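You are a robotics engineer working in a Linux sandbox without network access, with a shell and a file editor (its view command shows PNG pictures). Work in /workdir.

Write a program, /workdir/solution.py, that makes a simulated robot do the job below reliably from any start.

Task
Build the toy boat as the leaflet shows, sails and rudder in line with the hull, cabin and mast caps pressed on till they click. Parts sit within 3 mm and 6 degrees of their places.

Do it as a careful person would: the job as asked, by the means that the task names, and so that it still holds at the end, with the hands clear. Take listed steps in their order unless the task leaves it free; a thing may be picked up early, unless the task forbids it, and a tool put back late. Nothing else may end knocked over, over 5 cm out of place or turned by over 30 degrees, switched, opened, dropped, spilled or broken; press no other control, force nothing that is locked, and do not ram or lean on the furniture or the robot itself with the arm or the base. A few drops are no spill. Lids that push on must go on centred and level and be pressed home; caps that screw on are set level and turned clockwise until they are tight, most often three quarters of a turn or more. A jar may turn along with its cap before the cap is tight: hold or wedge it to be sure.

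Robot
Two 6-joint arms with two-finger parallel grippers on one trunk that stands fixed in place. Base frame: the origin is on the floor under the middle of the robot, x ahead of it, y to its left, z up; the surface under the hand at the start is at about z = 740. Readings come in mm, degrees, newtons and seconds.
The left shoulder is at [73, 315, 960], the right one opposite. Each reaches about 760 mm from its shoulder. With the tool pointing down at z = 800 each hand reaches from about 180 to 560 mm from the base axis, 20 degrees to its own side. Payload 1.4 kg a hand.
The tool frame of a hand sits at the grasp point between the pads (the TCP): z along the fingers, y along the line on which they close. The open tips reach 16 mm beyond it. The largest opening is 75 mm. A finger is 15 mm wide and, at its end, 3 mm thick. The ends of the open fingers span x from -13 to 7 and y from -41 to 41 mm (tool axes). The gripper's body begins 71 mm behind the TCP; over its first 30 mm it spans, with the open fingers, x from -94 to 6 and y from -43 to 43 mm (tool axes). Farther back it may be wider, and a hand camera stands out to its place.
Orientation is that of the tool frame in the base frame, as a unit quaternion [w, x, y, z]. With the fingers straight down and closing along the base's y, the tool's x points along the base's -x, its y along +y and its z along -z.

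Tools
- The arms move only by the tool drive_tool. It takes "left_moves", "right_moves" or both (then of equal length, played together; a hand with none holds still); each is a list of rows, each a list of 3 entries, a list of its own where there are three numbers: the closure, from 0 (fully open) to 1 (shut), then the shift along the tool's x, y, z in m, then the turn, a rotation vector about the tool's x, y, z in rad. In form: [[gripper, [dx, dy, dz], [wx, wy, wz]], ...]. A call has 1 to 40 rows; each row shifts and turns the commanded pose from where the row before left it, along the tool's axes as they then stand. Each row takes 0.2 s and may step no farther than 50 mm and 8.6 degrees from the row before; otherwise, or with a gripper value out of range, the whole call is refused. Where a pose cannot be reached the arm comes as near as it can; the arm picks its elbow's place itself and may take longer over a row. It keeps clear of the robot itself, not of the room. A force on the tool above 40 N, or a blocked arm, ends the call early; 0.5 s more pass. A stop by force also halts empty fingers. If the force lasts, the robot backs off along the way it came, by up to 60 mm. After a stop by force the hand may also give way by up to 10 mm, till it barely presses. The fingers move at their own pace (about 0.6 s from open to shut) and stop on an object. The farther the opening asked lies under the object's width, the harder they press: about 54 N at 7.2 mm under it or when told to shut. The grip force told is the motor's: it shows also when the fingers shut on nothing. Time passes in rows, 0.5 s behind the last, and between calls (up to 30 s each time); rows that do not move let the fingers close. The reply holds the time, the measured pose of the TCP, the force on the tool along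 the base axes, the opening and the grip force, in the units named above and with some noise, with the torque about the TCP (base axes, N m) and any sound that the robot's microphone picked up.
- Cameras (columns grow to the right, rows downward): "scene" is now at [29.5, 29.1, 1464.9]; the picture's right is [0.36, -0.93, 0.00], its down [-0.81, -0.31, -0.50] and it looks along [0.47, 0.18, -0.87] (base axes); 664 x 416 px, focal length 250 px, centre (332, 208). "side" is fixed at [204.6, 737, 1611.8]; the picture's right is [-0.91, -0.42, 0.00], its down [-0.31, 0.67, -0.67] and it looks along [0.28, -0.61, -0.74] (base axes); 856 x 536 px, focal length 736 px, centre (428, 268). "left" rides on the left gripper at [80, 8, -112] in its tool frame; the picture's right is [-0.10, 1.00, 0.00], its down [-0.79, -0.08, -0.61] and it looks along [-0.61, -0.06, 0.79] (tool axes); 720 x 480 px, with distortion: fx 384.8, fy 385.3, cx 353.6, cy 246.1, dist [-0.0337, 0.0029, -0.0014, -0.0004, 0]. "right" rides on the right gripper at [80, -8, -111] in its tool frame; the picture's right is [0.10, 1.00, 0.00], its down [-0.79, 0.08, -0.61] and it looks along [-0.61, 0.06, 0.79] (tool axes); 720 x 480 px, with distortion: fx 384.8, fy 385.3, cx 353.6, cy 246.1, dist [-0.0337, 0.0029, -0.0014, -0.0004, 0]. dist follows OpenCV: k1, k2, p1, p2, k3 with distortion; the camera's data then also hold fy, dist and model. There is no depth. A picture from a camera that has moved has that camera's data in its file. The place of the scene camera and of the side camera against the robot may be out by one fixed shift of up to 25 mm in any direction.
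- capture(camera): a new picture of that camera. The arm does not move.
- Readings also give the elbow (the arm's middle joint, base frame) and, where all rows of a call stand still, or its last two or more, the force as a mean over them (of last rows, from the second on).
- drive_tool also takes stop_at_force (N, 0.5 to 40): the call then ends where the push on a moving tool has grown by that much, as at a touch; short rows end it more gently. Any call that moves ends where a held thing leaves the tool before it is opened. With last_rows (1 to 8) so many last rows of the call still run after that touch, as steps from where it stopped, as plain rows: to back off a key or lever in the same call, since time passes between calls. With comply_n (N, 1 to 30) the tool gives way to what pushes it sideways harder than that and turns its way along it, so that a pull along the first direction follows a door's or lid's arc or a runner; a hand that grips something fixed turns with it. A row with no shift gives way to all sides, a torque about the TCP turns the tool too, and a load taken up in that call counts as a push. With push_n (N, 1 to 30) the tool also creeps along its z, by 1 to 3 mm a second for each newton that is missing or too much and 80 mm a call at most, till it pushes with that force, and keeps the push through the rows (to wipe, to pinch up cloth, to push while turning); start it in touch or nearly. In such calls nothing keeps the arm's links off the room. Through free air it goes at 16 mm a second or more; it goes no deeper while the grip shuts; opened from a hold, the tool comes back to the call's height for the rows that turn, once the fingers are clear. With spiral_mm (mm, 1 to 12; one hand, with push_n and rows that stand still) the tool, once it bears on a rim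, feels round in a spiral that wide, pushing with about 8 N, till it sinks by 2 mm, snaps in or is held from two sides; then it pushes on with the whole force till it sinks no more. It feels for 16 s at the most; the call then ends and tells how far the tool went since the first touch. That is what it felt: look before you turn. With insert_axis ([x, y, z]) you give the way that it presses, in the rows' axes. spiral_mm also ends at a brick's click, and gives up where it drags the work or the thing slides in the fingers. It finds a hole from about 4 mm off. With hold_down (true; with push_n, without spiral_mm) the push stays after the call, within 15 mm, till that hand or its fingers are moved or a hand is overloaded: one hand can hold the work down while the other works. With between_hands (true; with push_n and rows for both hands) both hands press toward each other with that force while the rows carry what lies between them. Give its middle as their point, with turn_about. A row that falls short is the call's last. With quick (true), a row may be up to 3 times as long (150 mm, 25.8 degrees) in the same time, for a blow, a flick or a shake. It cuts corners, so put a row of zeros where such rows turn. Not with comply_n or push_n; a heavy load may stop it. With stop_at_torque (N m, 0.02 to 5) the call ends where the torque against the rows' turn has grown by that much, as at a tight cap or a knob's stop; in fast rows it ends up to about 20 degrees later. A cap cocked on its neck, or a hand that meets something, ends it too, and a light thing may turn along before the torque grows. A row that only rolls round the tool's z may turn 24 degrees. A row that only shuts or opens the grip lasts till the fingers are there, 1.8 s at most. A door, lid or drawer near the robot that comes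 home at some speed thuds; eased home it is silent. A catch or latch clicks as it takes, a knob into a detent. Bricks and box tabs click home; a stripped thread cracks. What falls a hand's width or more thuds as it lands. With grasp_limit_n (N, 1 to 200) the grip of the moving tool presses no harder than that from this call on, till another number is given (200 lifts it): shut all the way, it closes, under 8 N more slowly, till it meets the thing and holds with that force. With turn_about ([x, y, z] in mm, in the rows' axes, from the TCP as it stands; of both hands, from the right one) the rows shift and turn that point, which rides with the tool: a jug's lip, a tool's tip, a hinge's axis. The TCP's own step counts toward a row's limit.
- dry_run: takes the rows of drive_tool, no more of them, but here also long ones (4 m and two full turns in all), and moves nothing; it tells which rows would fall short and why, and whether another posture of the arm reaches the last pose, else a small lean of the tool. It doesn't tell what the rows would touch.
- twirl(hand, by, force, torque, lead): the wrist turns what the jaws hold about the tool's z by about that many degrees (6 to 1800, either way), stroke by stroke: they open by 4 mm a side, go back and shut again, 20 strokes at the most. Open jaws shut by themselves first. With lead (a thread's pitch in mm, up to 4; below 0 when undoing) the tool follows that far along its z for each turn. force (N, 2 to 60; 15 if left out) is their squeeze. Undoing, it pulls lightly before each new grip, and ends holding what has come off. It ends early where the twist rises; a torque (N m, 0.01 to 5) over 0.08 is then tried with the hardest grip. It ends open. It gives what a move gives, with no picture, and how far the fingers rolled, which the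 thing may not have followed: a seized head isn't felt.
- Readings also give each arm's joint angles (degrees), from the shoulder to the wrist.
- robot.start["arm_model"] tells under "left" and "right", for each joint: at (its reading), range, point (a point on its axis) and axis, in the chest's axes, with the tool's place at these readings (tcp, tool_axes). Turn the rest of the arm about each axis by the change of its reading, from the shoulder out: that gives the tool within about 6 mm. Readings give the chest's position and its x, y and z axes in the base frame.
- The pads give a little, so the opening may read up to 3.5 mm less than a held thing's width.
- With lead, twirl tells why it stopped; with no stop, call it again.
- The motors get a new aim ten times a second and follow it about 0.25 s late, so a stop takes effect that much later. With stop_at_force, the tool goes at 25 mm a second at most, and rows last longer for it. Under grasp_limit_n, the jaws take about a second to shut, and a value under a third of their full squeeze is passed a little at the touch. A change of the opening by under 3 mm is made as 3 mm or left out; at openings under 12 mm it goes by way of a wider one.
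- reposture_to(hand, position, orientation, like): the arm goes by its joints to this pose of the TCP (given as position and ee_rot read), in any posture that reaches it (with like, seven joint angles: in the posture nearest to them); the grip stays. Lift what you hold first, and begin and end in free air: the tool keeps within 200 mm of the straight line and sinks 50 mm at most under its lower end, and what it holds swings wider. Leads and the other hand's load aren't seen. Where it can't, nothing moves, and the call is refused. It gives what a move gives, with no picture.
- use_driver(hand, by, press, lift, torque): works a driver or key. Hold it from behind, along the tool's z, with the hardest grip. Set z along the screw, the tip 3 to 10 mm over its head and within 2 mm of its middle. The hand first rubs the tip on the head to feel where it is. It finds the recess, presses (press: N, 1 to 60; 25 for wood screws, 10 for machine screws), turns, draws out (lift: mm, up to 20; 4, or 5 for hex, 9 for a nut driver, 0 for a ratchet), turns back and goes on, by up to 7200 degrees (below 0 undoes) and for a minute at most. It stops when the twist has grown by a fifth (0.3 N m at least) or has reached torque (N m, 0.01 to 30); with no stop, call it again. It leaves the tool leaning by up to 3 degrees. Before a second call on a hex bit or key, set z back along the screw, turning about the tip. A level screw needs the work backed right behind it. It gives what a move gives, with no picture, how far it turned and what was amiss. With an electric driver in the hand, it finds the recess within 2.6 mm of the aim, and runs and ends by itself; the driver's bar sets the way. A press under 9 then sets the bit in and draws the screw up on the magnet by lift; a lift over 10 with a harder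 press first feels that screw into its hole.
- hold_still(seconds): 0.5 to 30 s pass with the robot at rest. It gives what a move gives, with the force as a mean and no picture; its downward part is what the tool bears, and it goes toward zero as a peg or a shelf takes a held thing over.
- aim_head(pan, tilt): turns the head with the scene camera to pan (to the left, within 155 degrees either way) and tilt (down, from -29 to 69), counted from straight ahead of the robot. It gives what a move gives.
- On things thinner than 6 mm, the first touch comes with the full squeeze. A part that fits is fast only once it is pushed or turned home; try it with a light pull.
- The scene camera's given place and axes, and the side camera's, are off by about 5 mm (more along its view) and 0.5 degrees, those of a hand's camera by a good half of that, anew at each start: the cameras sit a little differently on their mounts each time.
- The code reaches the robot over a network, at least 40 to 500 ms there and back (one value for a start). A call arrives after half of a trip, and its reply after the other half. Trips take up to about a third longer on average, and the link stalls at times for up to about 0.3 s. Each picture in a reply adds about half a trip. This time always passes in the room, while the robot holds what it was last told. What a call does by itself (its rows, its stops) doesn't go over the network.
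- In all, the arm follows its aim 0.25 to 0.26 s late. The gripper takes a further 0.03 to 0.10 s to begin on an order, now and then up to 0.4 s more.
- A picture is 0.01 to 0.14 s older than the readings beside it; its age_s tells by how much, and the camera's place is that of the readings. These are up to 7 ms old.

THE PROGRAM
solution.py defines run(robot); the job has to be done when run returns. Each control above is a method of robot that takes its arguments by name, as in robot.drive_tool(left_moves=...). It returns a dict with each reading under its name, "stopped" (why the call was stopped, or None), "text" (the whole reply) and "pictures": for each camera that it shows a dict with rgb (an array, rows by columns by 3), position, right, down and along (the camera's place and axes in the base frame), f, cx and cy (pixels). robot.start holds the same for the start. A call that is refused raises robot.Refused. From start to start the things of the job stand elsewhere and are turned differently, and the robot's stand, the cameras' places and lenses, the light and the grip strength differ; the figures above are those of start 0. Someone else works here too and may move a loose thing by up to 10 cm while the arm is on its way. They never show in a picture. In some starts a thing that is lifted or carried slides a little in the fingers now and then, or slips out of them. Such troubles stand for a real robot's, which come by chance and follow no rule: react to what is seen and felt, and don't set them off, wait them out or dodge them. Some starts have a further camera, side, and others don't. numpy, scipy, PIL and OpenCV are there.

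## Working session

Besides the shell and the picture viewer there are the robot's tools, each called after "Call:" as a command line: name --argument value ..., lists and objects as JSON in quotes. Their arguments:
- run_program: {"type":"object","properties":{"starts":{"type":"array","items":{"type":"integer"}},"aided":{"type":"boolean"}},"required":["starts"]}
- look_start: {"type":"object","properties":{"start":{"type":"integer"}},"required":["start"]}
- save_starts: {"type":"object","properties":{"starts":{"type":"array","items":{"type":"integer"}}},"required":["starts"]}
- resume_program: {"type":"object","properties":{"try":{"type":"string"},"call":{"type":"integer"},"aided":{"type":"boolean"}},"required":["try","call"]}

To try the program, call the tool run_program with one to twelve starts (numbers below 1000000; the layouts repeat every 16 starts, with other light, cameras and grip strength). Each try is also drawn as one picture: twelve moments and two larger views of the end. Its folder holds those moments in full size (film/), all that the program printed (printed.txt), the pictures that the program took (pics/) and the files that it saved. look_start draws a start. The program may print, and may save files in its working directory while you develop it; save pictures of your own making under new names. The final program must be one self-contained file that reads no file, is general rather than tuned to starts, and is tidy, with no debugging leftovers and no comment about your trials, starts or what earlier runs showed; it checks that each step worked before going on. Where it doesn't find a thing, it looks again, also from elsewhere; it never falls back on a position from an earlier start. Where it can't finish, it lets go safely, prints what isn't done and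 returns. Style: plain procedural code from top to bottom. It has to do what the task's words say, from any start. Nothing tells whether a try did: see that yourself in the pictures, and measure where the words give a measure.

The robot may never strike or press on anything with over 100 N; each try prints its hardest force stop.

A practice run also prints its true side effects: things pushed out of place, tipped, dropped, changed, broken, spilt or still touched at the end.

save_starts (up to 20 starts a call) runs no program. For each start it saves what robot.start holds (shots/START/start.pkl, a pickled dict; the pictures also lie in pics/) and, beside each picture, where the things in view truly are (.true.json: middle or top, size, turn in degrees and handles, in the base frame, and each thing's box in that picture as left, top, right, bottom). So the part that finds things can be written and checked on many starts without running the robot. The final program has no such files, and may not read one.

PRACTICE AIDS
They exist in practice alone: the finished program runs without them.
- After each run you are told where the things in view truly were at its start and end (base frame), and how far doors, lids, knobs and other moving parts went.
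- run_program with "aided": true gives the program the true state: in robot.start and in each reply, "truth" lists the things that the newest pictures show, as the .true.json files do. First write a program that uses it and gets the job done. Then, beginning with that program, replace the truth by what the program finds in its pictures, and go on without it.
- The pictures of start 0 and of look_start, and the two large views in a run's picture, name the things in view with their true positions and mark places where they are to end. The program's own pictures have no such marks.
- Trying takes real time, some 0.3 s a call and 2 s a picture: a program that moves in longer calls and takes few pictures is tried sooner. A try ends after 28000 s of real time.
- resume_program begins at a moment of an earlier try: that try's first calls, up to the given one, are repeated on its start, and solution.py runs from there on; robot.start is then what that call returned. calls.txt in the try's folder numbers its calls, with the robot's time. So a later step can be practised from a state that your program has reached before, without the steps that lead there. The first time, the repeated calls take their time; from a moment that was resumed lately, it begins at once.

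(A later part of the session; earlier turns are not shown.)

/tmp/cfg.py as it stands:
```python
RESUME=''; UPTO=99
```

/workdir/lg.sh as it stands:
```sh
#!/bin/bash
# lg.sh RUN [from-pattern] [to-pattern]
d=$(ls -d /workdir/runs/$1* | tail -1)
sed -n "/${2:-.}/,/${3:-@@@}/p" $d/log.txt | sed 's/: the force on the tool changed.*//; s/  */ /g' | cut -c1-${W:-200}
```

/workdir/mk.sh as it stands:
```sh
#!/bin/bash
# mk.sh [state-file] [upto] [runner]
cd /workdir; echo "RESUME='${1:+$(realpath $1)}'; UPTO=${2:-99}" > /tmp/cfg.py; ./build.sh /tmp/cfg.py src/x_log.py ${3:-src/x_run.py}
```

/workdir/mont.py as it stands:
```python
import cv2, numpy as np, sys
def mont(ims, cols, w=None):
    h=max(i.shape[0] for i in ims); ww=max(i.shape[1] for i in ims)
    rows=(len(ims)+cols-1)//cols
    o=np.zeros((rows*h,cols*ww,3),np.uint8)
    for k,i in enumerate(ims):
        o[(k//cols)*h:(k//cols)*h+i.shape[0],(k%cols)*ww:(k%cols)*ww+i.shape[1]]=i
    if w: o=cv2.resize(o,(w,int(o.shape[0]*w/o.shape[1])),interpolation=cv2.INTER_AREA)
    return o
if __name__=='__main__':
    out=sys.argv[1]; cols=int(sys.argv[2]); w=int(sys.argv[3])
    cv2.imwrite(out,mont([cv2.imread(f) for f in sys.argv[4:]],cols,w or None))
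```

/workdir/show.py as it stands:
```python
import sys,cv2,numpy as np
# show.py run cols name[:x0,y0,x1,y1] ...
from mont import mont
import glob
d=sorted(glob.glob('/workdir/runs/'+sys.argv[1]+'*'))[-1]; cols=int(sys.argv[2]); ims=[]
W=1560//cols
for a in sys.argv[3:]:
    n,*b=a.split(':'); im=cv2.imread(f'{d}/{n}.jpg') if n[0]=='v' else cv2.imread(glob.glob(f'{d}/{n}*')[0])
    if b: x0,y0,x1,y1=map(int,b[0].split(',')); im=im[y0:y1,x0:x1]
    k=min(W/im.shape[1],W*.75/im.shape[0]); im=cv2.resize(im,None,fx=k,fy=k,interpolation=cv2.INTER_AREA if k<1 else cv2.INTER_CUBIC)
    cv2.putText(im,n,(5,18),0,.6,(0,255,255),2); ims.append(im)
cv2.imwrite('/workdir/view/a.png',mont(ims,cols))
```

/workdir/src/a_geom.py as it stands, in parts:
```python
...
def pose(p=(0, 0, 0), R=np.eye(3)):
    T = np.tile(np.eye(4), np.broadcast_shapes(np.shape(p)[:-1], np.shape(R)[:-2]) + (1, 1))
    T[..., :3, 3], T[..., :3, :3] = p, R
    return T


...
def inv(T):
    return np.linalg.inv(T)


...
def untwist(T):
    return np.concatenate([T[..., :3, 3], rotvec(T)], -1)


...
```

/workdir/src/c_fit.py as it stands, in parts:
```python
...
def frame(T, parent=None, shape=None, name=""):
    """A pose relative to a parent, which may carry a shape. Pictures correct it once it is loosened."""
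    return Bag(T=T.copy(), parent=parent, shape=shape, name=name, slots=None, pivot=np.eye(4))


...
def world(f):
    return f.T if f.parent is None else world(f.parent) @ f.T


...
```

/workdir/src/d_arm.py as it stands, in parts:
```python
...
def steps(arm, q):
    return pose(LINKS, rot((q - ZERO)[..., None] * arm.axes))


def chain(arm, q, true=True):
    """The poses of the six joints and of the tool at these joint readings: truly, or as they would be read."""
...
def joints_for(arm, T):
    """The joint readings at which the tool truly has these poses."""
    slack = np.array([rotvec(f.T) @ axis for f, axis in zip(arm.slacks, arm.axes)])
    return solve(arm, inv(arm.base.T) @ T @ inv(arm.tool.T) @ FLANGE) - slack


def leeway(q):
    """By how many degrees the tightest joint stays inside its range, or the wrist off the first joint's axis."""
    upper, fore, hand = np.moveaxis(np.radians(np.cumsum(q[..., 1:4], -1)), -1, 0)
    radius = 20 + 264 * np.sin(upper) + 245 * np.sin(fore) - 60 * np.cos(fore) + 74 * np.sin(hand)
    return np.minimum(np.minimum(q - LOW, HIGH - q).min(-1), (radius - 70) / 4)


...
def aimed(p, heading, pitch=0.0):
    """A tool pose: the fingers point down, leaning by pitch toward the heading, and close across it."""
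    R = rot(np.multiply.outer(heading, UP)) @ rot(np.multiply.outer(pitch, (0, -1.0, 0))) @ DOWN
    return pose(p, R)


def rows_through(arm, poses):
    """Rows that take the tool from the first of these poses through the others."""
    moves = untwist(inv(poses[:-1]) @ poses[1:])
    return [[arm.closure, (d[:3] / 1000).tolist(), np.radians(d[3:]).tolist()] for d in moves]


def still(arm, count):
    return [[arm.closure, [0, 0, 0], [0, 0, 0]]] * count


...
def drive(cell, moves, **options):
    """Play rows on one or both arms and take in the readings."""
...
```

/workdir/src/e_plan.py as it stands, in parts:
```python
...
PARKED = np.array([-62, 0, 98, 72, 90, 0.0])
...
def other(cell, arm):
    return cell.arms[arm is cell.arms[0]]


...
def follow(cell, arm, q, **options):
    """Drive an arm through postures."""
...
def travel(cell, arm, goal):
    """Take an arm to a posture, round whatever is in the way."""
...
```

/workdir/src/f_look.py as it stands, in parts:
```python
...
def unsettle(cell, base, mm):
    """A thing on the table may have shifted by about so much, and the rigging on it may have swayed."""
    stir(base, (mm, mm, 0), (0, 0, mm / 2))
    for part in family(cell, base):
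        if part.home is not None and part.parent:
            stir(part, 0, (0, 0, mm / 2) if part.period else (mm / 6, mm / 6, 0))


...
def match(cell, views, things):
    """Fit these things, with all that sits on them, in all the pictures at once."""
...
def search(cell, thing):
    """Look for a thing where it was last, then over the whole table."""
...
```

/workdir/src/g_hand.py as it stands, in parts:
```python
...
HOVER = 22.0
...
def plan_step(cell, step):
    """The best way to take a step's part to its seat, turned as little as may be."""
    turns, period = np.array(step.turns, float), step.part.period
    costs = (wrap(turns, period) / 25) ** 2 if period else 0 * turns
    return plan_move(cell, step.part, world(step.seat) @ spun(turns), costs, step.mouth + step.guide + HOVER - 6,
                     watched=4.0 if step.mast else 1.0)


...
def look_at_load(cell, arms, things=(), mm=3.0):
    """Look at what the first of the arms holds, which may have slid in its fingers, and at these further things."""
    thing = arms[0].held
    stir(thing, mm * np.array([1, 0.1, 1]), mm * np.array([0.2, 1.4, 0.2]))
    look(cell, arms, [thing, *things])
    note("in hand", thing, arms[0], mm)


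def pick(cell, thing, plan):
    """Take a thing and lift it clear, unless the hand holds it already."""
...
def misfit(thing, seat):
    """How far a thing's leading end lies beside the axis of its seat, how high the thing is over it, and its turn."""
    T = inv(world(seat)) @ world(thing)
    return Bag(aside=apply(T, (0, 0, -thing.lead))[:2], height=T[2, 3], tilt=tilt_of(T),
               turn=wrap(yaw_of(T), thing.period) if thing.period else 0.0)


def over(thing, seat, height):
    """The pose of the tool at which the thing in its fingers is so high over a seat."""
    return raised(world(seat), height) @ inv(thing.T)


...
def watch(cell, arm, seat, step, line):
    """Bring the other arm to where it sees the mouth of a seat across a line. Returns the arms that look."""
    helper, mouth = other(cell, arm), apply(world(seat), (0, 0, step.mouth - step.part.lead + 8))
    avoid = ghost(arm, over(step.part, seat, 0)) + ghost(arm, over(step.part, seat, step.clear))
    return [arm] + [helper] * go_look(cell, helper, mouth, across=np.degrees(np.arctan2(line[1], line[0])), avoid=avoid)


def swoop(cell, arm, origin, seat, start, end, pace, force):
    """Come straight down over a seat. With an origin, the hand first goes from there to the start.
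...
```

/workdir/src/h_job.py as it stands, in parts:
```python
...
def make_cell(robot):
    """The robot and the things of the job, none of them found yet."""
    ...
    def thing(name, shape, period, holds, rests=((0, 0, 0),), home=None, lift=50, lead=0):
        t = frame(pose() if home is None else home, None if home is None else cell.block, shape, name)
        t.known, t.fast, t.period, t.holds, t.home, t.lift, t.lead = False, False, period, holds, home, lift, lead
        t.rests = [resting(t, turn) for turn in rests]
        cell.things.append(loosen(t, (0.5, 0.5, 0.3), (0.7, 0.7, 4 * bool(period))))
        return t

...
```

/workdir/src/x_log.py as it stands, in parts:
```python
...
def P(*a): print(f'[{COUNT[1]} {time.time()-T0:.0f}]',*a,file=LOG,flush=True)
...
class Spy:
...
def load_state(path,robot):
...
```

```bash
cd /workdir && f(){ ./lg.sh $1 "$2" "$3" | grep 'off\|TROU\|plan\|result\|adjust\|in hand\|says' | sed -n "$4" | cut -c1-75 | paste - - ; }; f 028_start109 'state ballast' 'state cabin' 1,50p; ./lg.sh 028_start109 'state ballast' | grep 'look v' | sed -n 3,12p | cut -c1-230
```

```text
[69 204] plan cabin right 1.4 [ 0. -20. 0.] 75.2 [ 0. 0. 11.]	[80 220] in hand [-0.6 0. -0.7] 20.6 -0.2
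[84 232] in hand [-0.6 -0. -0.7] 20.7 -0.2	[84 232] off [-4.3 0.4] 23.9 0.4 0.3 False [0.4 0.2 0.3]
[88 239] off [ 1.1 -1. ] 6.1 0.4 -0.2 False [0.3 0.2 0.2]	[92 245] off [1.1 0.4] 4.5 0.2 0.0 False [0.3 0.2 0.2]
[96 251] off [0.2 0.8] 4.8 0.2 0.0 False [0.3 0.2 0.2]	[99 257] off [-0.3 0.9] -0.7 1.1 0.0 True [0.4 0.2 0.3]
[103 265] off [-0.8 0.9] 2.8 0.3 -0.0 False [0.3 0.2 0.2]	[107 271] off [ 0.2 -1.1] 4.3 0.2 -0.2 False [0.3 0.2 0.2]
[111 277] off [-1.2 -0.6] 3.8 0.2 -0.2 False [0.3 0.2 0.2]	[115 282] off [-0.2 0.4] 3.7 0.3 0.1 False [0.3 0.2 0.2]
[118 289] off [-0.1 0.9] -1.1 2.0 0.1 True [0.6 0.2 0.4]	[122 296] off [-0.7 1. ] 2.2 0.1 0.1 False [0.4 0.2 0.2]
[126 303] off [-0.1 -0.7] 4.1 0.1 -0.1 False [0.3 0.2 0.2]	[129 308] off [-0.4 -1.6] -0.4 0.8 -0.1 True [0.4 0.2 0.3]
[133 315] off [ 0.1 -0.6] 4.4 0.3 -0.0 False [0.4 0.2 0.2]	[136 320] off [ 0.6 -0. ] -1.1 2.1 -0.0 True [0.4 0.2 0.2]
[140 326] off [0.1 0.5] 2.5 0.5 -0.1 False [0.3 0.2 0.2]	[141 329] says stopped in row 6 (right hand)
[143 332] off [-0.7 1. ] -0.5 1.0 -0.0 True [0.4 0.2 0.2]	[147 338] off [0.6 0.8] 4.0 0.7 -0.0 False [0.4 0.2 0.2]
[151 345] off [-0.4 1.2] 3.6 0.3 0.0 False [0.3 0.2 0.2]	[155 357] off [0.2 0.4] 3.9 0.0 -0.1 False [0.3 0.2 0.2]
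[158 362] off [2.1 0.2] -1.8 0.2 -0.0 False [0.4 0.2 0.3]	[162 369] off [-0.9 0.8] 0.6 0.7 -0.1 False [0.4 0.2 0.3]
[166 375] off [-1.8 -1. ] 3.2 1.9 0.1 False [0.4 0.2 0.2]	[170 382] off [-0.8 0.2] 2.7 0.9 0.2 False [0.4 0.2 0.2]
[173 387] off [ 0.6 -0.8] -0.8 0.9 0.3 True [0.5 0.2 0.2]	[177 393] off [-0.7 0.8] 5.2 0.7 0.4 False [0.4 0.2 0.2]
[181 399] off [-0.1 0. ] 2.1 0.2 0.0 False [0.4 0.2 0.2]	[184 404] off [0.2 0.9] -0.7 0.6 -0.1 True [0.4 0.2 0.2]
[188 409] off [-0.9 -0.5] 5.5 0.4 -0.3 False [0.4 0.2 0.2]	[192 415] off [ 0. -0.5] 4.2 0.2 -0.2 False [0.4 0.2 0.2]
[195 420] off [ 0.3 -1.1] -0.6 0.6 -0.1 True [0.5 0.2 0.2]	[199 426] off [-0. 0.3] 3.6 0.1 -0.0 False [0.4 0.2 0.2]
[202 431] off [ 1. -0.1] -2.1 4.1 -0.1 False [0.5 0.2 0.2]	[206 438] off [-2. 1.1] 0.9 0.9 0.2 False [0.4 0.2 0.2]
[210 444] off [-0.5 -0.3] 3.2 0.3 0.2 False [0.4 0.2 0.2]	[213 450] off [ 0.8 -0.6] -1.1 0.6 0.3 True [0.5 0.2 0.2]
[217 456] off [-0.4 0.6] 3.2 0.3 0.3 False [0.4 0.2 0.2]	[221 462] off [-0.6 0.7] 4.3 0.3 0.3 False [0.4 0.2 0.2]
[225 467] off [ 0. -0.3] 4.4 0.3 -0.0 False [0.4 0.2 0.2]	[228 472] off [ 0.9 -0.5] -4.2 0.5 -0.1 False [0.4 0.2 0.2]
[234 482] says heard: snap	[244 495] result cabin [-0.2 -0.1] 0.1 0.8 -0.6 True
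[80 220] look v029 cabin 185/0.93
[84 232] look v030 cabin 173/0.88 hull 315/0.93 ballast 1/1.00 || cabin 69/0.99 hull 235/0.94 ballast 11/1.00
[88 239] look v031 cabin 177/0.91 hull 394/0.95 || cabin 56/0.98 hull 215/0.91 ballast 1/1.00
[92 245] look v032 cabin 178/0.91 hull 399/0.96 || cabin 47/0.96 hull 216/0.91
[96 251] look v033 cabin 177/0.90 hull 392/0.95 || cabin 54/1.00 hull 217/0.91 ballast 1/1.00
[99 257] look v034 cabin 169/0.89 hull 387/0.91 || cabin 47/0.82 hull 215/0.89
[103 265] look v035 cabin 181/0.91 hull 382/0.91 || cabin 48/1.00 hull 218/0.91
[107 271] look v036 cabin 177/0.90 hull 388/0.93 || cabin 54/0.97 hull 214/0.91
[111 277] look v037 cabin 176/0.89 hull 389/0.93 || cabin 53/0.96 hull 210/0.90
[115 282] look v038 cabin 179/0.90 hull 391/0.94 || cabin 49/0.96 hull 216/0.92
```

```bash
cd /workdir && grep -l spiral_mm runs/*/solution.py | head; ./lg.sh 028_start107 'state cap' | grep 'look v' | sed -n 4,12p | sed 's/hull [0-9/.]* //g; s/cabin [0-9/.]* //g; s/life_ring [0-9/.]* //g; s/rudder [0-9/.]*//g' | cut -c1-250; python show.py 028_start107 3 v166_0:400,400,1100,960 v168_0:400,400,1100,960 v171_0:400,400,1100,960 v166_1:400,450,1100,960 v168_1:400,450,1100,960 v171_1:400,450,1100,960
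```

```text
runs/006_start0/solution.py
runs/006_start8/solution.py
runs/009_start13/solution.py
runs/010_start13/solution.py
runs/011_start13/solution.py
runs/012_start13/solution.py
runs/013_start13/solution.py
runs/014_start13/solution.py
[602 1219] look v164 mast_cap 35/0.88 mast_cap 40/0.98 mast 21/0.84 red_sail 144/0.93 white_sail 109/0.89 || mast_cap 15/0.94 mast_cap 41/1.00
[606 1225] look v165 mast_cap 33/0.85 mast_cap 43/0.98 mast 0/0.00 mast 16/0.94 red_sail 153/0.93 white_sail 148/0.97 || mast_cap 15/1.00 ma
[610 1230] look v166 mast_cap 32/0.84 mast_cap 43/0.98 mast 16/1.00 red_sail 151/0.93 white_sail 151/0.98 || mast_cap 14/1.00 mast_cap 41/1.
[613 1236] look v167 mast_cap 26/0.72 mast_cap 45/0.96 mast 10/0.91 red_sail 165/0.94 white_sail 146/0.91 || mast_cap 13/1.00 mast_cap 41/1.00
[617 1243] look v168 mast_cap 32/0.84 mast_cap 46/1.00 mast 3/0.17 red_sail 158/0.93 white_sail 32/0.21 || mast_cap 12/1.00 mast_cap 41/1.00
[621 1248] look v169 mast_cap 33/0.87 mast_cap 46/1.00 mast 4/0.21 red_sail 150/0.90 white_sail 26/0.17 || mast_cap 14/1.00 mast_cap 40/0.98 
[625 1254] look v170 mast_cap 31/0.79 mast_cap 46/1.00 mast 4/0.25 red_sail 154/0.91 white_sail 46/0.30 || mast_cap 13/1.00 mast_cap 40/0.98 
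[628 1259] look v171 mast_cap 27/0.75 mast_cap 49/1.00 mast 17/0.65 red_sail 163/0.93 white_sail 136/0.91 || mast_cap 13/0.87 mast_cap 40/0.98
[632 1265] look v172 mast_cap 33/0.85 mast_cap 45/0.98 mast 2/0.12 red_sail 153/0.91 white_sail 48/0.31 || mast_cap 13/1.00 mast_cap 40/0.98
```

View /workdir/view/a.png

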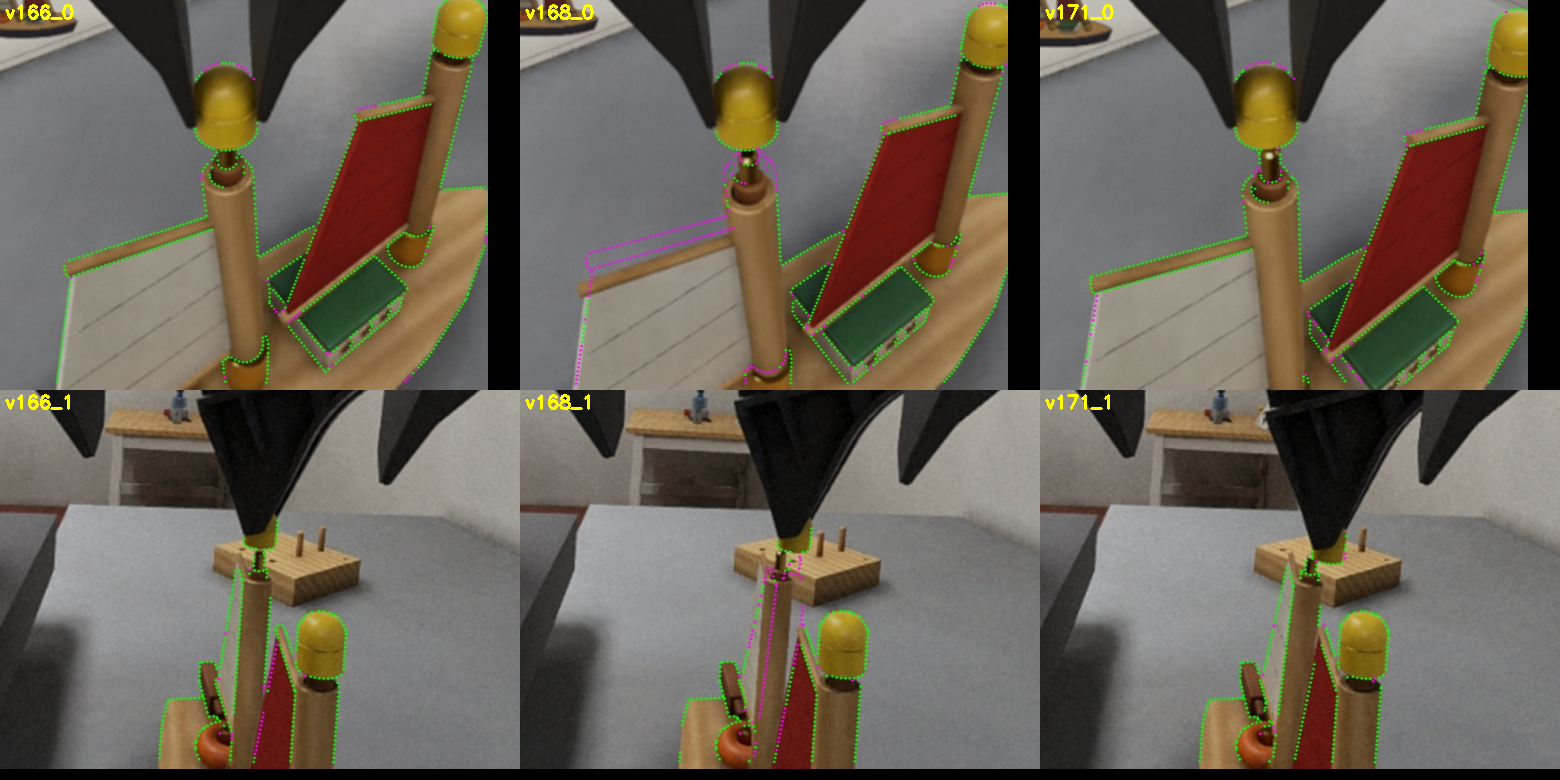

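```bash
cd /workdir && grep -h -B8 -A8 spiral_mm runs/014_start13/solution.py | cut -c1-160 | head -50; grep -h -i 'spiral\|felt\|feel' runs/0{06,09,10,11,12,13,14}*/log.txt | cut -c1-260 | head -20
```

```text
    """Take a part that is lined up down into its seat, feeling for the way where it sticks. Returns whether it is home."""
    arm, thing, clicked = arms[0], step.part, False
    for _ in range(6):
        height = misfit(thing, seat).height
        reply = slide(cell, arm, over(thing, seat, max(height - 45, -2.5)), pace=4, stop_at_force=7)
        off = misfit(thing, seat)
        note("pushed", off.aside, off.height, off.tilt, arm.force)
        if reply["stopped"] and off.height > 3:
            clicked |= push(cell, arm, seat, 10, spiral_mm=3)
        stir(root_of(seat), (1, 1, 0), (0, 0, 0.5))
        look_at_load(cell, arms, [root_of(seat)])
        off = misfit(thing, seat)
        note("seen", off.aside, off.height, off.tilt, arm.force)
        if off.height < 3:
            break
        if off.height > height - 2 or reply["stopped"] and off.height > step.mouth - 2:
            return False
spiral 335.8 [ 398.2 -330.8  761.8] [-0.72  0.42 -1.18] [-0.4  0.3 11.8] [-1.59, -0.24, 10.48] None 
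spiral 345.8 [ 396.8 -331.1  749.8] [ 0.46  1.47 -0.62] [-4.1 -0.7 11.6] [-3.1, 0.04, 10.27] None 
```

```bash
cd /workdir && ls runs/028_start109/state* | head -4 && cat > src/x_probe4.py <<'E'
def wig(cell,arm,seat,height,R,turns=3):
    t=np.linspace(0,1,38); r=R*np.minimum(np.minimum(.3+.8*t,t*12),(1-t)*12)
    offsets=r[:,None]*np.c_[np.cos(2*np.pi*turns*t),np.sin(2*np.pi*turns*t),0*t]
    return follow(cell,arm,joints_for(arm,pose(offsets)@over(arm.held,seat,height)))
def run(robot):
    robot=Spy(robot); cell=load_state(RESUME,robot); CELL[0]=cell
    step=cell.steps[cell.stage-2]; plan=plan_step(cell,step); arm=plan.arm; thing=step.part; base=cell.hull
    seat=frame(inv(world(base))@plan.seat,base); pick(cell,thing,plan)
    travel(cell,other(cell,arm),PARKED); travel(cell,arm,joints_for(arm,over(thing,seat,step.mouth+HOVER)))
    arms=watch(cell,arm,seat,step,(world(seat)-world(arm.eye))[:2,3]); unsettle(cell,base,3); look_at_load(cell,arms,[base])
    aim=arm.q
    for angle in range(0,360,72):
      for mode in ('own3','own4.5','built'):
        mouth=frame(pose((1.3*np.cos(np.radians(angle)),1.3*np.sin(np.radians(angle)),0)),seat)
        for k in range(2):
            aim,stuck=swoop(cell,arm,arm.q,mouth,step.mouth+14,step.mouth+4,2.0,20); unsettle(cell,base,1); look_at_load(cell,arms,[base],.5)
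        h0=world(base).copy()
        aim,stuck=swoop(cell,arm,None,mouth,misfit(thing,seat).height,step.mouth-5.5,1.5,20)
        unsettle(cell,base,.4); look_at_load(cell,arms,[base],1); o=misfit(thing,seat); f=arm.force
        if stuck:
            if mode=='built': r=drive(cell,{arm:still(arm,4)},push_n=6,spiral_mm=3,insert_axis=(-world(arm.tool)[2,:3]).tolist())
            else: wig(cell,arm,mouth,step.mouth-5.5,float(mode[3:]))
            unsettle(cell,base,2); look_at_load(cell,arms,[base],1)
        p=misfit(thing,seat)
        P('RES',angle,mode,stuck,o.aside,round(o.height-step.mouth,1),f,'->',p.aside,round(p.height-step.mouth,1),round(p.tilt,1),arm.force,'hull',untwist(inv(h0)@world(base))[[0,1,5]])
        if thing.fast: P('RES fast'); return
        follow(cell,arm,np.linspace(aim,joints_for(arm,over(thing,seat,step.mouth+12)),5)); unsettle(cell,base,1); look_at_load(cell,arms,[base],1)
E
./mk.sh runs/028_start109/state_0069_ballast.pkl 9 src/x_probe4.py
```

```text
runs/028_start109/state_0018_survey.pkl
runs/028_start109/state_0036_moor.pkl
runs/028_start109/state_0069_ballast.pkl
runs/028_start109/state_0244_cabin.pkl
```

Call:
resume_program --try "028_start109" --call 69 --aided true

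```text
start 109: the program crashed; ended at 311 s after 82 calls; force stops 0; side effects: boat cabin is still touched; picture: runs/029_start109/film.png
truly, at the start (base frame, mm): boat hull middle [475.0, 119.0, 773.0], turned 168.0 degrees; ballast weight middle [626.0, 240.0, 756.0], turned 0.0 degrees; life ring middle [599.0, -144.0, 747.0], turned -84.0 degrees; rudder middle [500.0, 359.0, 769.0], turned 101.0 degrees; mast middle [379.0, 455.0, 827.0], turned -79.0 degrees; white sail middle [433.0, 443.0, 831.0], turned -79.0 degrees; mast middle [391.0, 396.0, 827.0], turned -79.0 degrees; red sail middle [482.0, 453.0, 831.0], turned -79.0 degrees; boat cabin middle [499.0, -115.0, 751.0], turned 64.0 degrees; mast cap middle [443.0, -8.0, 750.0], turned 156.0 degrees; mast cap middle [591.0, -42.0, 750.0], turned -24.0 degrees; rigging block middle [435.0, 420.0, 777.0], turned -79.0 degrees
truly, at the end (base frame, mm): boat hull middle [300.0, 21.0, 773.0], turned -106.0 degrees; ballast weight middle [294.0, 2.0, 778.0], turned -89.0 degrees; life ring middle [599.0, -144.0, 747.0], turned -84.0 degrees; rudder middle [500.0, 359.0, 769.0], turned 101.0 degrees; mast middle [379.0, 455.0, 827.0], turned -79.0 degrees; white sail middle [433.0, 443.0, 831.0], turned -79.0 degrees; mast middle [391.0, 396.0, 827.0], turned -79.0 degrees; red sail middle [482.0, 453.0, 831.0], turned -79.0 degrees; boat cabin middle [294.0, 1.0, 794.0], turned 75.0 degrees; mast cap middle [443.0, -8.0, 750.0], turned 156.0 degrees; mast cap middle [591.0, -42.0, 750.0], turned -24.0 degrees; rigging block middle [435.0, 420.0, 777.0], turned -79.0 degrees
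Traceback (most recent call last):
  File "solution.py", line 1925, in run
    follow(cell,arm,np.linspace(aim,joints_for(arm,over(thing,seat,step.mouth+12)),5)); unsettle(cell,base,1); look_at_load(cell,arms,[base],1)
                                                                                                               ~~~~~~~~~~~~^^^^^^^^^^^^^^^^^^^^
  File "solution.py", line 1345, in look_at_load
    look(cell, arms, [thing, *things])
    ~~~~^^^^^^^^^^^^^^^^^^^^^^^^^^^^^^
  File "solution.py", line 1108, in look
    return study(cell, [snap(cell, arm) for arm in arms], things)
  File "solution.py", line 1098, in study
    raise Trouble(f"the {thing.name} is not where it was")
<run_path>.Trouble: the hull is not where it was
```

```bash
cd /workdir && ./lg.sh 029 | grep 'RES\|says' | cut -c1-190
```

```text
[91 96] RES 0 own3 True [ 1.5 -0.6] 0.2 [-0.5 0.4 11.7] -> [ 1.7 -0.7] -0.2 1.3 [-2.8 -4.7 11.6] hull [ 0.4 -0.9 0.1]
[103 117] RES 0 own4.5 True [1.9 0. ] -0.2 [-0.7 -0.4 11.2] -> [ 2.3 -0.2] -1.7 4.4 [-3.2 -3.3 8.7] hull [-0.1 -1.1 0.2]
[114 143] says the right tool went since the first touch: [-0.2, 0.0, 0.3]
[115 144] RES 0 built True [ 0.8 -0.5] -0.4 [-2.5 -2.5 9.4] -> [ 1.4 -0.7] 0.4 1.0 [0.5 0.6 6.5] hull [ 1.6 0.1 -0.1]
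[127 165] RES 72 own3 True [0.5 0. ] -1.2 [-1.9 -3. 11.6] -> [ 0.1 -0.3] -3.3 5.4 [-2.3 -2.8 7.5] hull [ 0.2 0. -0. ]
[137 177] RES 72 own4.5 False [2. 0.] -2.2 [-1.4 -2.1 10.3] -> [2. 0.] -2.2 3.5 [-1.4 -2.1 10.3] hull [ 0.7 -0.1 -0. ]
[148 208] says the right tool went since the first touch: [-2.2, -4.7, -4.4]
[149 210] RES 72 built True [1.8 0.2] -1.6 [-4.4 -4.7 9.9] -> [0.1 0. ] -4.9 1.1 [-5.8 -6.7 16.1] hull [ 7. -1.7 -0.1]
```

```bash
cd /workdir && cat > ent.py <<'E'
import sys,glob,re,numpy as np,cv2
num=lambda s:[float(x) for x in re.findall(r'-?\d+\.?\d*(?:e-?\d+)?',s)]
D={}
for d in sorted(sum([glob.glob(f'/workdir/runs/{a}*') for a in sys.argv[1:]],[])):
    L=open(d+'/log.txt').read().split('\n'); hy=[num(l.split(']',1)[1]) for l in L if re.search(r'\]\s+hull True',l)]
    if not hy: continue
    hy=hy[0][3]; prev=None
    for l in L:
        m=re.match(r'\[(\d+) \d+\] plan (.*?) (left|right) (.*)',l)
        if m: part=m[2].split()[-1]; arm=m[3]; v=num(m[4]); sy=v[4]; prev=None
        m=re.match(r'\[(\d+) \d+\] off (.*)',l)
        if m:
            v=num(m[2]); c=int(m[1]); st=' True ' in l
            if prev and c-prev[0]==3 and prev[1][2]>0:
                a=np.radians(sy-hy); R=np.array([[np.cos(a),-np.sin(a)],[np.sin(a),np.cos(a)]])
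                D.setdefault(part,[]).append((d.split('/')[-1],arm,np.array(prev[1][:2]),np.array(v[:2]),R,v[2]<-2.5))
            prev=(c,v)
im=np.full((4*260,6*260,3),255,np.uint8)
for j,part in enumerate(['cabin','cap','rudder','ring','mast','ballast']):
    for i in range(4):
        o=np.array([j*260+130,i*260+130]); cv2.putText(im,part+' '+['pre hull','post hull','pre seat','post seat'][i],(j*260+5,i*260+15),0,.45,(0,0,0))
        for r in (1,2): cv2.circle(im,tuple(o),50*r,(200,200,200))
        cv2.drawMarker(im,tuple(o),(150,150,150),0,250)
        for run,arm,a,b,R,ok in D.get(part,[]):
            if run=='022_start21' and part=='sail': continue
            p=[R@a,R@b,a,b][i]+np.random.normal(0,.03,2)
            if np.abs(p).max()<2.5: cv2.circle(im,tuple((o+p*[50,-50]).astype(int)),3,(0,160,0) if ok else (0,0,255),-1 if arm=='right' else 1)
    ok=[x[-1] for x in D.get(part,[])]; print(part,sum(ok),len(ok))
cv2.imwrite('/workdir/view/a.png',im)
E
python ent.py 022 026 028
```

```text
cabin 20 60
cap 36 82
rudder 20 20
ring 17 20
mast 39 40
ballast 20 21
```

View /workdir/view/a.png

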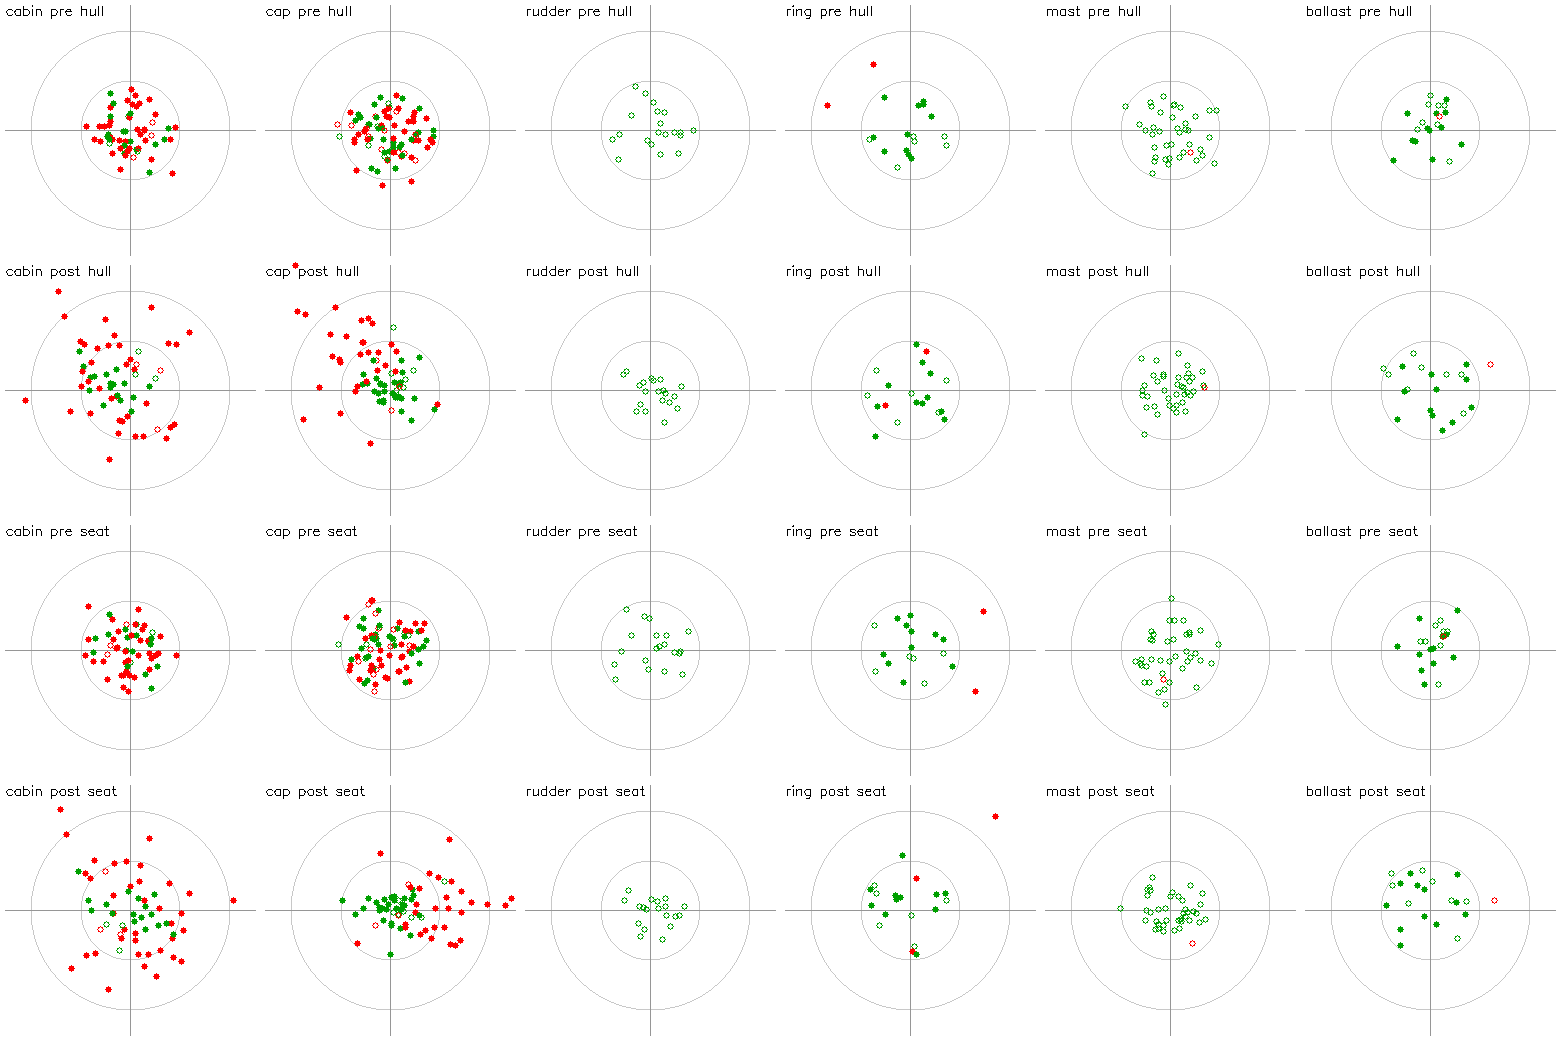

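```bash
cd /workdir && ./lg.sh 028_start107 'state mast' | grep -v 'look v\|in hand' | sed -n '20,62p' | cut -c1-150; for r in 028_start105 028_start100 028_start101; do echo $r; ./lg.sh $r | grep -v 'look v\|in hand\|review' | grep -B5 -A3 'no free way' | cut -c1-150; done
```

```text
[352 749] off [-0.1 -0.7] 14.0 0.3 0.4 False [0.6 0.4 0.4]
[357 760] says right hand out of reach, approached as far as the arm can: row 16 (row 16: the arm would meet the robot's body; short by 5.0 mm and 6.0
[357 760] travel right 4 [ 51.6 -54.2 138.8 46.2 92.7 6.3] [ -9.8 2.5 1.6 8. -13.4 -23.4] None
[358 761] says right hand out of reach, approached as far as the arm can: row 2 (row 2: the arm would meet the robot's body; short by 8.0 mm and 3.0 d
[358 761] travel right 2 [ 51.6 -54.2 138.8 46.2 92.7 6.3] [ -9.5 2.4 1.8 7.6 -13. -22.7] None
[359 762] says right hand out of reach, approached as far as the arm can: row 1 (row 1: the arm would meet the robot's body; short by 4.0 mm and 2.0 d
[359 762] travel right 2 [ 51.6 -54.2 138.8 46.2 92.7 6.3] [ -9.6 2.4 1.8 7.6 -13. -22.7] None
[359 762] TROUBLE the right arm has no free way
[359 762] == state trouble
[360 764] plan red sail left 1.0 [ 8.7 -41.8 22.4] -90.0 [ 0. 0. 94.]
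[366 780] off [-0.1 -1.1] 31.0 0.4 0.3 False [2.2 2.2 0.6]
[371 788] says right hand out of reach, approached as far as the arm can: row 2 (row 2: the arm would meet the robot's body; short by 22.0 mm and 0.0 
[371 788] travel right 4 [ 11. 9.9 96.9 78.6 38.5 -94.7] [ 39.4 -65. 42.9 -32. 53.4 100.4] None
[374 795] off [-3.7 -1.9] 11.1 0.9 0.4 False [0.6 0.4 0.4]
[379 807] says right hand out of reach, approached as far as the arm can: row 16 (row 16: the arm would meet the robot's body; short by 5.0 mm and 6.0
[379 807] travel right 4 [ 51. -54.4 138.8 46.4 92.3 6. ] [ -8.8 2.4 1.6 8. -12.4 -22.7] None
[380 808] says right hand out of reach, approached as far as the arm can: row 1 (row 1: the arm would meet the robot's body; short by 4.0 mm and 1.0 d
[380 808] travel right 2 [ 51. -54.4 138.8 46.4 92.3 6. ] [ -8.8 2.4 1.6 8. -12.4 -22.7] None
[381 809] says right hand out of reach, approached as far as the arm can: row 1 (row 1: the arm would meet the robot's body; short by 3.0 mm and 2.0 d
[381 809] travel right 2 [ 51. -54.4 138.8 46.4 92.3 6. ] [ -8.6 2.4 1.6 8. -12.1 -22.6] None
[381 809] TROUBLE the right arm has no free way
[381 809] == state trouble
[382 810] plan red sail left 1.0 [ 8.7 -41.8 22.2] -90.0 [ 0. 0. 94.]
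[388 826] off [-0.3 -2.2] 30.7 0.5 0.1 False [2.3 2.3 0.6]
[393 834] says right hand out of reach, approached as far as the arm can: row 1 (row 1: the arm would meet the robot's body; short by 4.0 mm and 0.0 d
[393 834] travel right 4 [ 11.1 9.9 97. 78.6 38.5 -94.7] [ 39.1 -64.9 42.9 -32.1 53.5 100.4] None
[396 842] off [-3.4 -1.5] 11.3 1.0 0.4 False [0.6 0.4 0.4]
[401 853] says right hand out of reach, approached as far as the arm can: row 16 (row 16: the arm would meet the robot's body; short by 5.0 mm and 6.0
[401 853] travel right 4 [ 51.5 -54.1 138.8 46.3 92.6 6.3] [ -9.1 2.9 2. 7.4 -12.7 -23. ] None
[402 854] says right hand out of reach, approached as far as the arm can: row 2 (row 2: the arm would meet the robot's body; short by 7.0 mm and 3.0 d
[402 854] travel right 2 [ 51.5 -54.1 138.8 46.3 92.6 6.3] [ -9. 2.6 2.2 7.2 -12.4 -22.4] None
[403 855] says right hand out of reach, approached as far as the arm can: row 1 (row 1: the arm would meet the robot's body; short by 4.0 mm and 2.0 d
[403 855] travel right 2 [ 51.5 -54.1 138.8 46.3 92.6 6.3] [ -9. 2.6 2.1 7.2 -12.4 -22.3] None
[403 855] TROUBLE the right arm has no free way
[403 855] == state trouble
[404 857] plan red sail left 1.0 [ 8.5 -41.8 22. ] -74.9 [ 0. 0. 94.]
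[409 872] off [3.1 1.7] 34.7 1.0 0.1 False [2.2 2.2 0.6]
[414 881] says right hand out of reach, approached as far as the arm can: row 1 (row 1: the arm would meet the robot's body; short by 4.0 mm and 0.0 d
[414 881] travel right 4 [ 11. 10. 96.8 78.7 38.4 -94.8] [ 40.1 -65.7 43.4 -32.3 54.1 100.8] None
[417 889] off [-2.9 -2.5] 12.0 0.9 0.1 False [0.6 0.4 0.4]
[422 900] says right hand out of reach, approached as far as the arm can: row 15 (row 15: the arm would meet the robot's body; short by 5.0 mm and 6.0
[422 900] travel right 4 [ 50.9 -54.2 138.8 46.3 92.2 5.8] [-10.5 1.8 2.6 7.4 -13.4 -23.6] None
[423 902] says right hand out of reach, approached as far as the arm can: row 1 (row 1: the arm would meet the robot's body; short by 3.0 mm and 1.0 d
028_start105
[261 485] off [ 0.3 -0.1] -25.1 0.0 0.0 False [0.6 0.2 0.6]
[265 491] seen on mast hull 231.0 0.95
[265 491] result mast [ 0.1 -0.2] -0.9 0.5 0.0 False
[265 491] == state mast
[265 491] plan mast left 0.6 [ 0. -20. 0.] -30.3 [ 0. 0. 105.]
[266 496] TROUBLE the left arm has no free way
[266 496] == state trouble
[267 498] plan mast left 0.6 [ 0. -20. 0.] -30.3 [ 0. 0. 105.]
[274 504] at grip mast [-0.1 -0.7 1.6 0.1 0. -0.1]
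028_start100
[658 1197] pressed [0.1 0.4 0.8 2.8 0.1 0.2] [ 0. -2. -6.1] [ 0.4 0.8 -0.4] -0.9 [0.6 1. 5. ] None
[659 1199] pressed [0.1 0.3 0.5 1.7 0. 0.1] [ 0.2 -2.2 -5.4] [ 0.3 0.7 -0.3] -0.2 [1.7 2.5 2.3] None
[664 1203] seen on mast cap mast 86.0 0.97
[664 1203] result mast cap [-3.7 -1.8] 0.2 1.8 0.0 True
[664 1203] == state cap
[665 1207] TROUBLE the right arm has no free way
[665 1207] == state trouble
[671 1219] == state park
[671 1219] hull True [308.3 60.4 739.9] -89.4 0.1 [2.2 2.4 0.2 0.1 0.1 0.3]
028_start101
[487 969] travel left 4 [ 5.2 18.5 103.1 72.8 40.3 -107.5] [ 49.9 -72.2 33.2 -16.6 59.9 116.9] None
[488 970] says left hand out of reach, approached as far as the arm can: row 1 (row 1: the arm would meet the robot's body; short by 6.0 mm and 2.0 de
[488 970] travel left 4 [ 5.2 18.5 103.1 72.8 40.3 -107.5] [ 49.9 -72.2 33.2 -16.6 59.9 116.9] None
[489 972] says left hand out of reach, approached as far as the arm can: row 1 (row 1: the arm would meet the robot's body; short by 7.0 mm and 2.0 de
[489 972] travel left 4 [ 5.2 18.5 103.1 72.8 40.3 -107.5] [ 49.9 -72.2 33.2 -16.6 59.9 116.9] None
[489 972] TROUBLE the left arm has no free way
[489 972] == state trouble
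[496 986] == state park
[496 986] hull True [311. 1.2 740. ] -75.1 0.1 [2.7 2.7 0.2 0.1 0.1 0.4]
```

```bash
cd /workdir && grep -h 'says' runs/02[268]*/log.txt | grep 'out of reach' | sed 's/.*(row [0-9]*: //; s/;.*//' | sort | uniq -c; cat > src/x_probe5.py <<'E'
def run(robot):
    robot=Spy(robot); cell=make_cell(robot); CELL[0]=cell; rng=np.random.default_rng(1); data=[]
    for arm in cell.arms: travel(cell,arm,PARKED)
    for n in range(260):
        arm=cell.arms[n%5>0]
        while True:
            p=np.array([rng.uniform(60,380),arm.side*rng.uniform(-150,420),rng.uniform(790,1200)])
            T=aimed(p,rng.uniform(-180,180),rng.uniform(-10,60)); q=joints_for(arm,T)
            if leeway(q)>0 and q[0]>-10: break
        qs=np.linspace(arm.q,q,41)
        if leeway(qs).min()<0: continue
        try: r=robot.robot.dry_run(**{arm.name+'_moves':rows_through(arm,chain(arm,qs,False)[:,-1])})
        except robot.Refused as e: P('refused',e); continue
        data.append((arm.name,qs,r['text']))
        if len(data)<8: P(r.keys(),r['text'][:500])
    pickle.dump(data,open('dry.pkl','wb'))
E
./mk.sh "" 9 src/x_probe5.py
```

```text
      1 the arm can't take that pose from this posture
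     28 the arm would meet the robot's body
```

Call:
run_program --starts '[0]' --aided true

```text
start 0: the program ran to its end; ended at 76 s after 262 calls; force stops 0; side effects: none; picture: runs/030_start0/film.png
truly, at the start (base frame, mm): boat hull middle [385.0, 117.0, 773.0], turned 167.0 degrees; ballast weight middle [454.0, -85.0, 756.0], turned 90.0 degrees; life ring middle [613.0, 61.0, 747.0], turned 44.0 degrees; rudder middle [566.0, 375.0, 769.0], turned 119.0 degrees; mast middle [422.0, 430.0, 827.0], turned -61.0 degrees; white sail middle [476.0, 434.0, 831.0], turned -61.0 degrees; mast middle [451.0, 377.0, 827.0], turned -61.0 degrees; red sail middle [520.0, 458.0, 831.0], turned -61.0 degrees; boat cabin middle [354.0, -118.0, 751.0], turned 179.0 degrees; mast cap middle [583.0, 170.0, 750.0], turned -165.0 degrees; mast cap middle [636.0, 3.0, 750.0], turned -10.0 degrees; rigging block middle [485.0, 413.0, 777.0], turned -61.0 degrees
truly, at the end (base frame, mm): boat hull middle [385.0, 117.0, 773.0], turned 167.0 degrees; ballast weight middle [454.0, -85.0, 756.0], turned 90.0 degrees; life ring middle [613.0, 61.0, 747.0], turned 44.0 degrees; rudder middle [566.0, 375.0, 769.0], turned 119.0 degrees; mast middle [422.0, 430.0, 827.0], turned -61.0 degrees; white sail middle [476.0, 434.0, 831.0], turned -61.0 degrees; mast middle [451.0, 377.0, 827.0], turned -61.0 degrees; red sail middle [520.0, 458.0, 831.0], turned -61.0 degrees; boat cabin middle [354.0, -118.0, 751.0], turned 179.0 degrees; mast cap middle [583.0, 170.0, 750.0], turned -165.0 degrees; mast cap middle [636.0, 3.0, 750.0], turned -10.0 degrees; rigging block middle [485.0, 413.0, 777.0], turned -61.0 degrees
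```

```bash
cd /workdir && cut -c1-600 runs/030*/log.txt | head -30
```

```text
[1 1]   truth mast [451. 377. 827.] -61.0 0
[1 1]   truth mast cap [636.   3. 750.] -10.0 0
[2 3] dict_keys(['stopped', 'text', 'every row is in reach', 'truth', 'pictures']) every row is in reach
[2 4] dict_keys(['stopped', 'text', 'every row is in reach', 'truth', 'pictures']) every row is in reach
[2 4] dict_keys(['stopped', 'text', 'every row is in reach', 'truth', 'pictures']) every row is in reach
[2 4] dict_keys(['stopped', 'text', 'every row is in reach', 'truth', 'pictures']) every row is in reach
[2 4] dict_keys(['stopped', 'text', 'every row is in reach', 'truth', 'pictures']) every row is in reach
[2 4] dict_keys(['stopped', 'text', 'every row is in reach', 'truth', 'pictures']) every row is in reach
[2 4] dict_keys(['stopped', 'text', 'every row is in reach', 'truth', 'pictures']) every row is in reach
```

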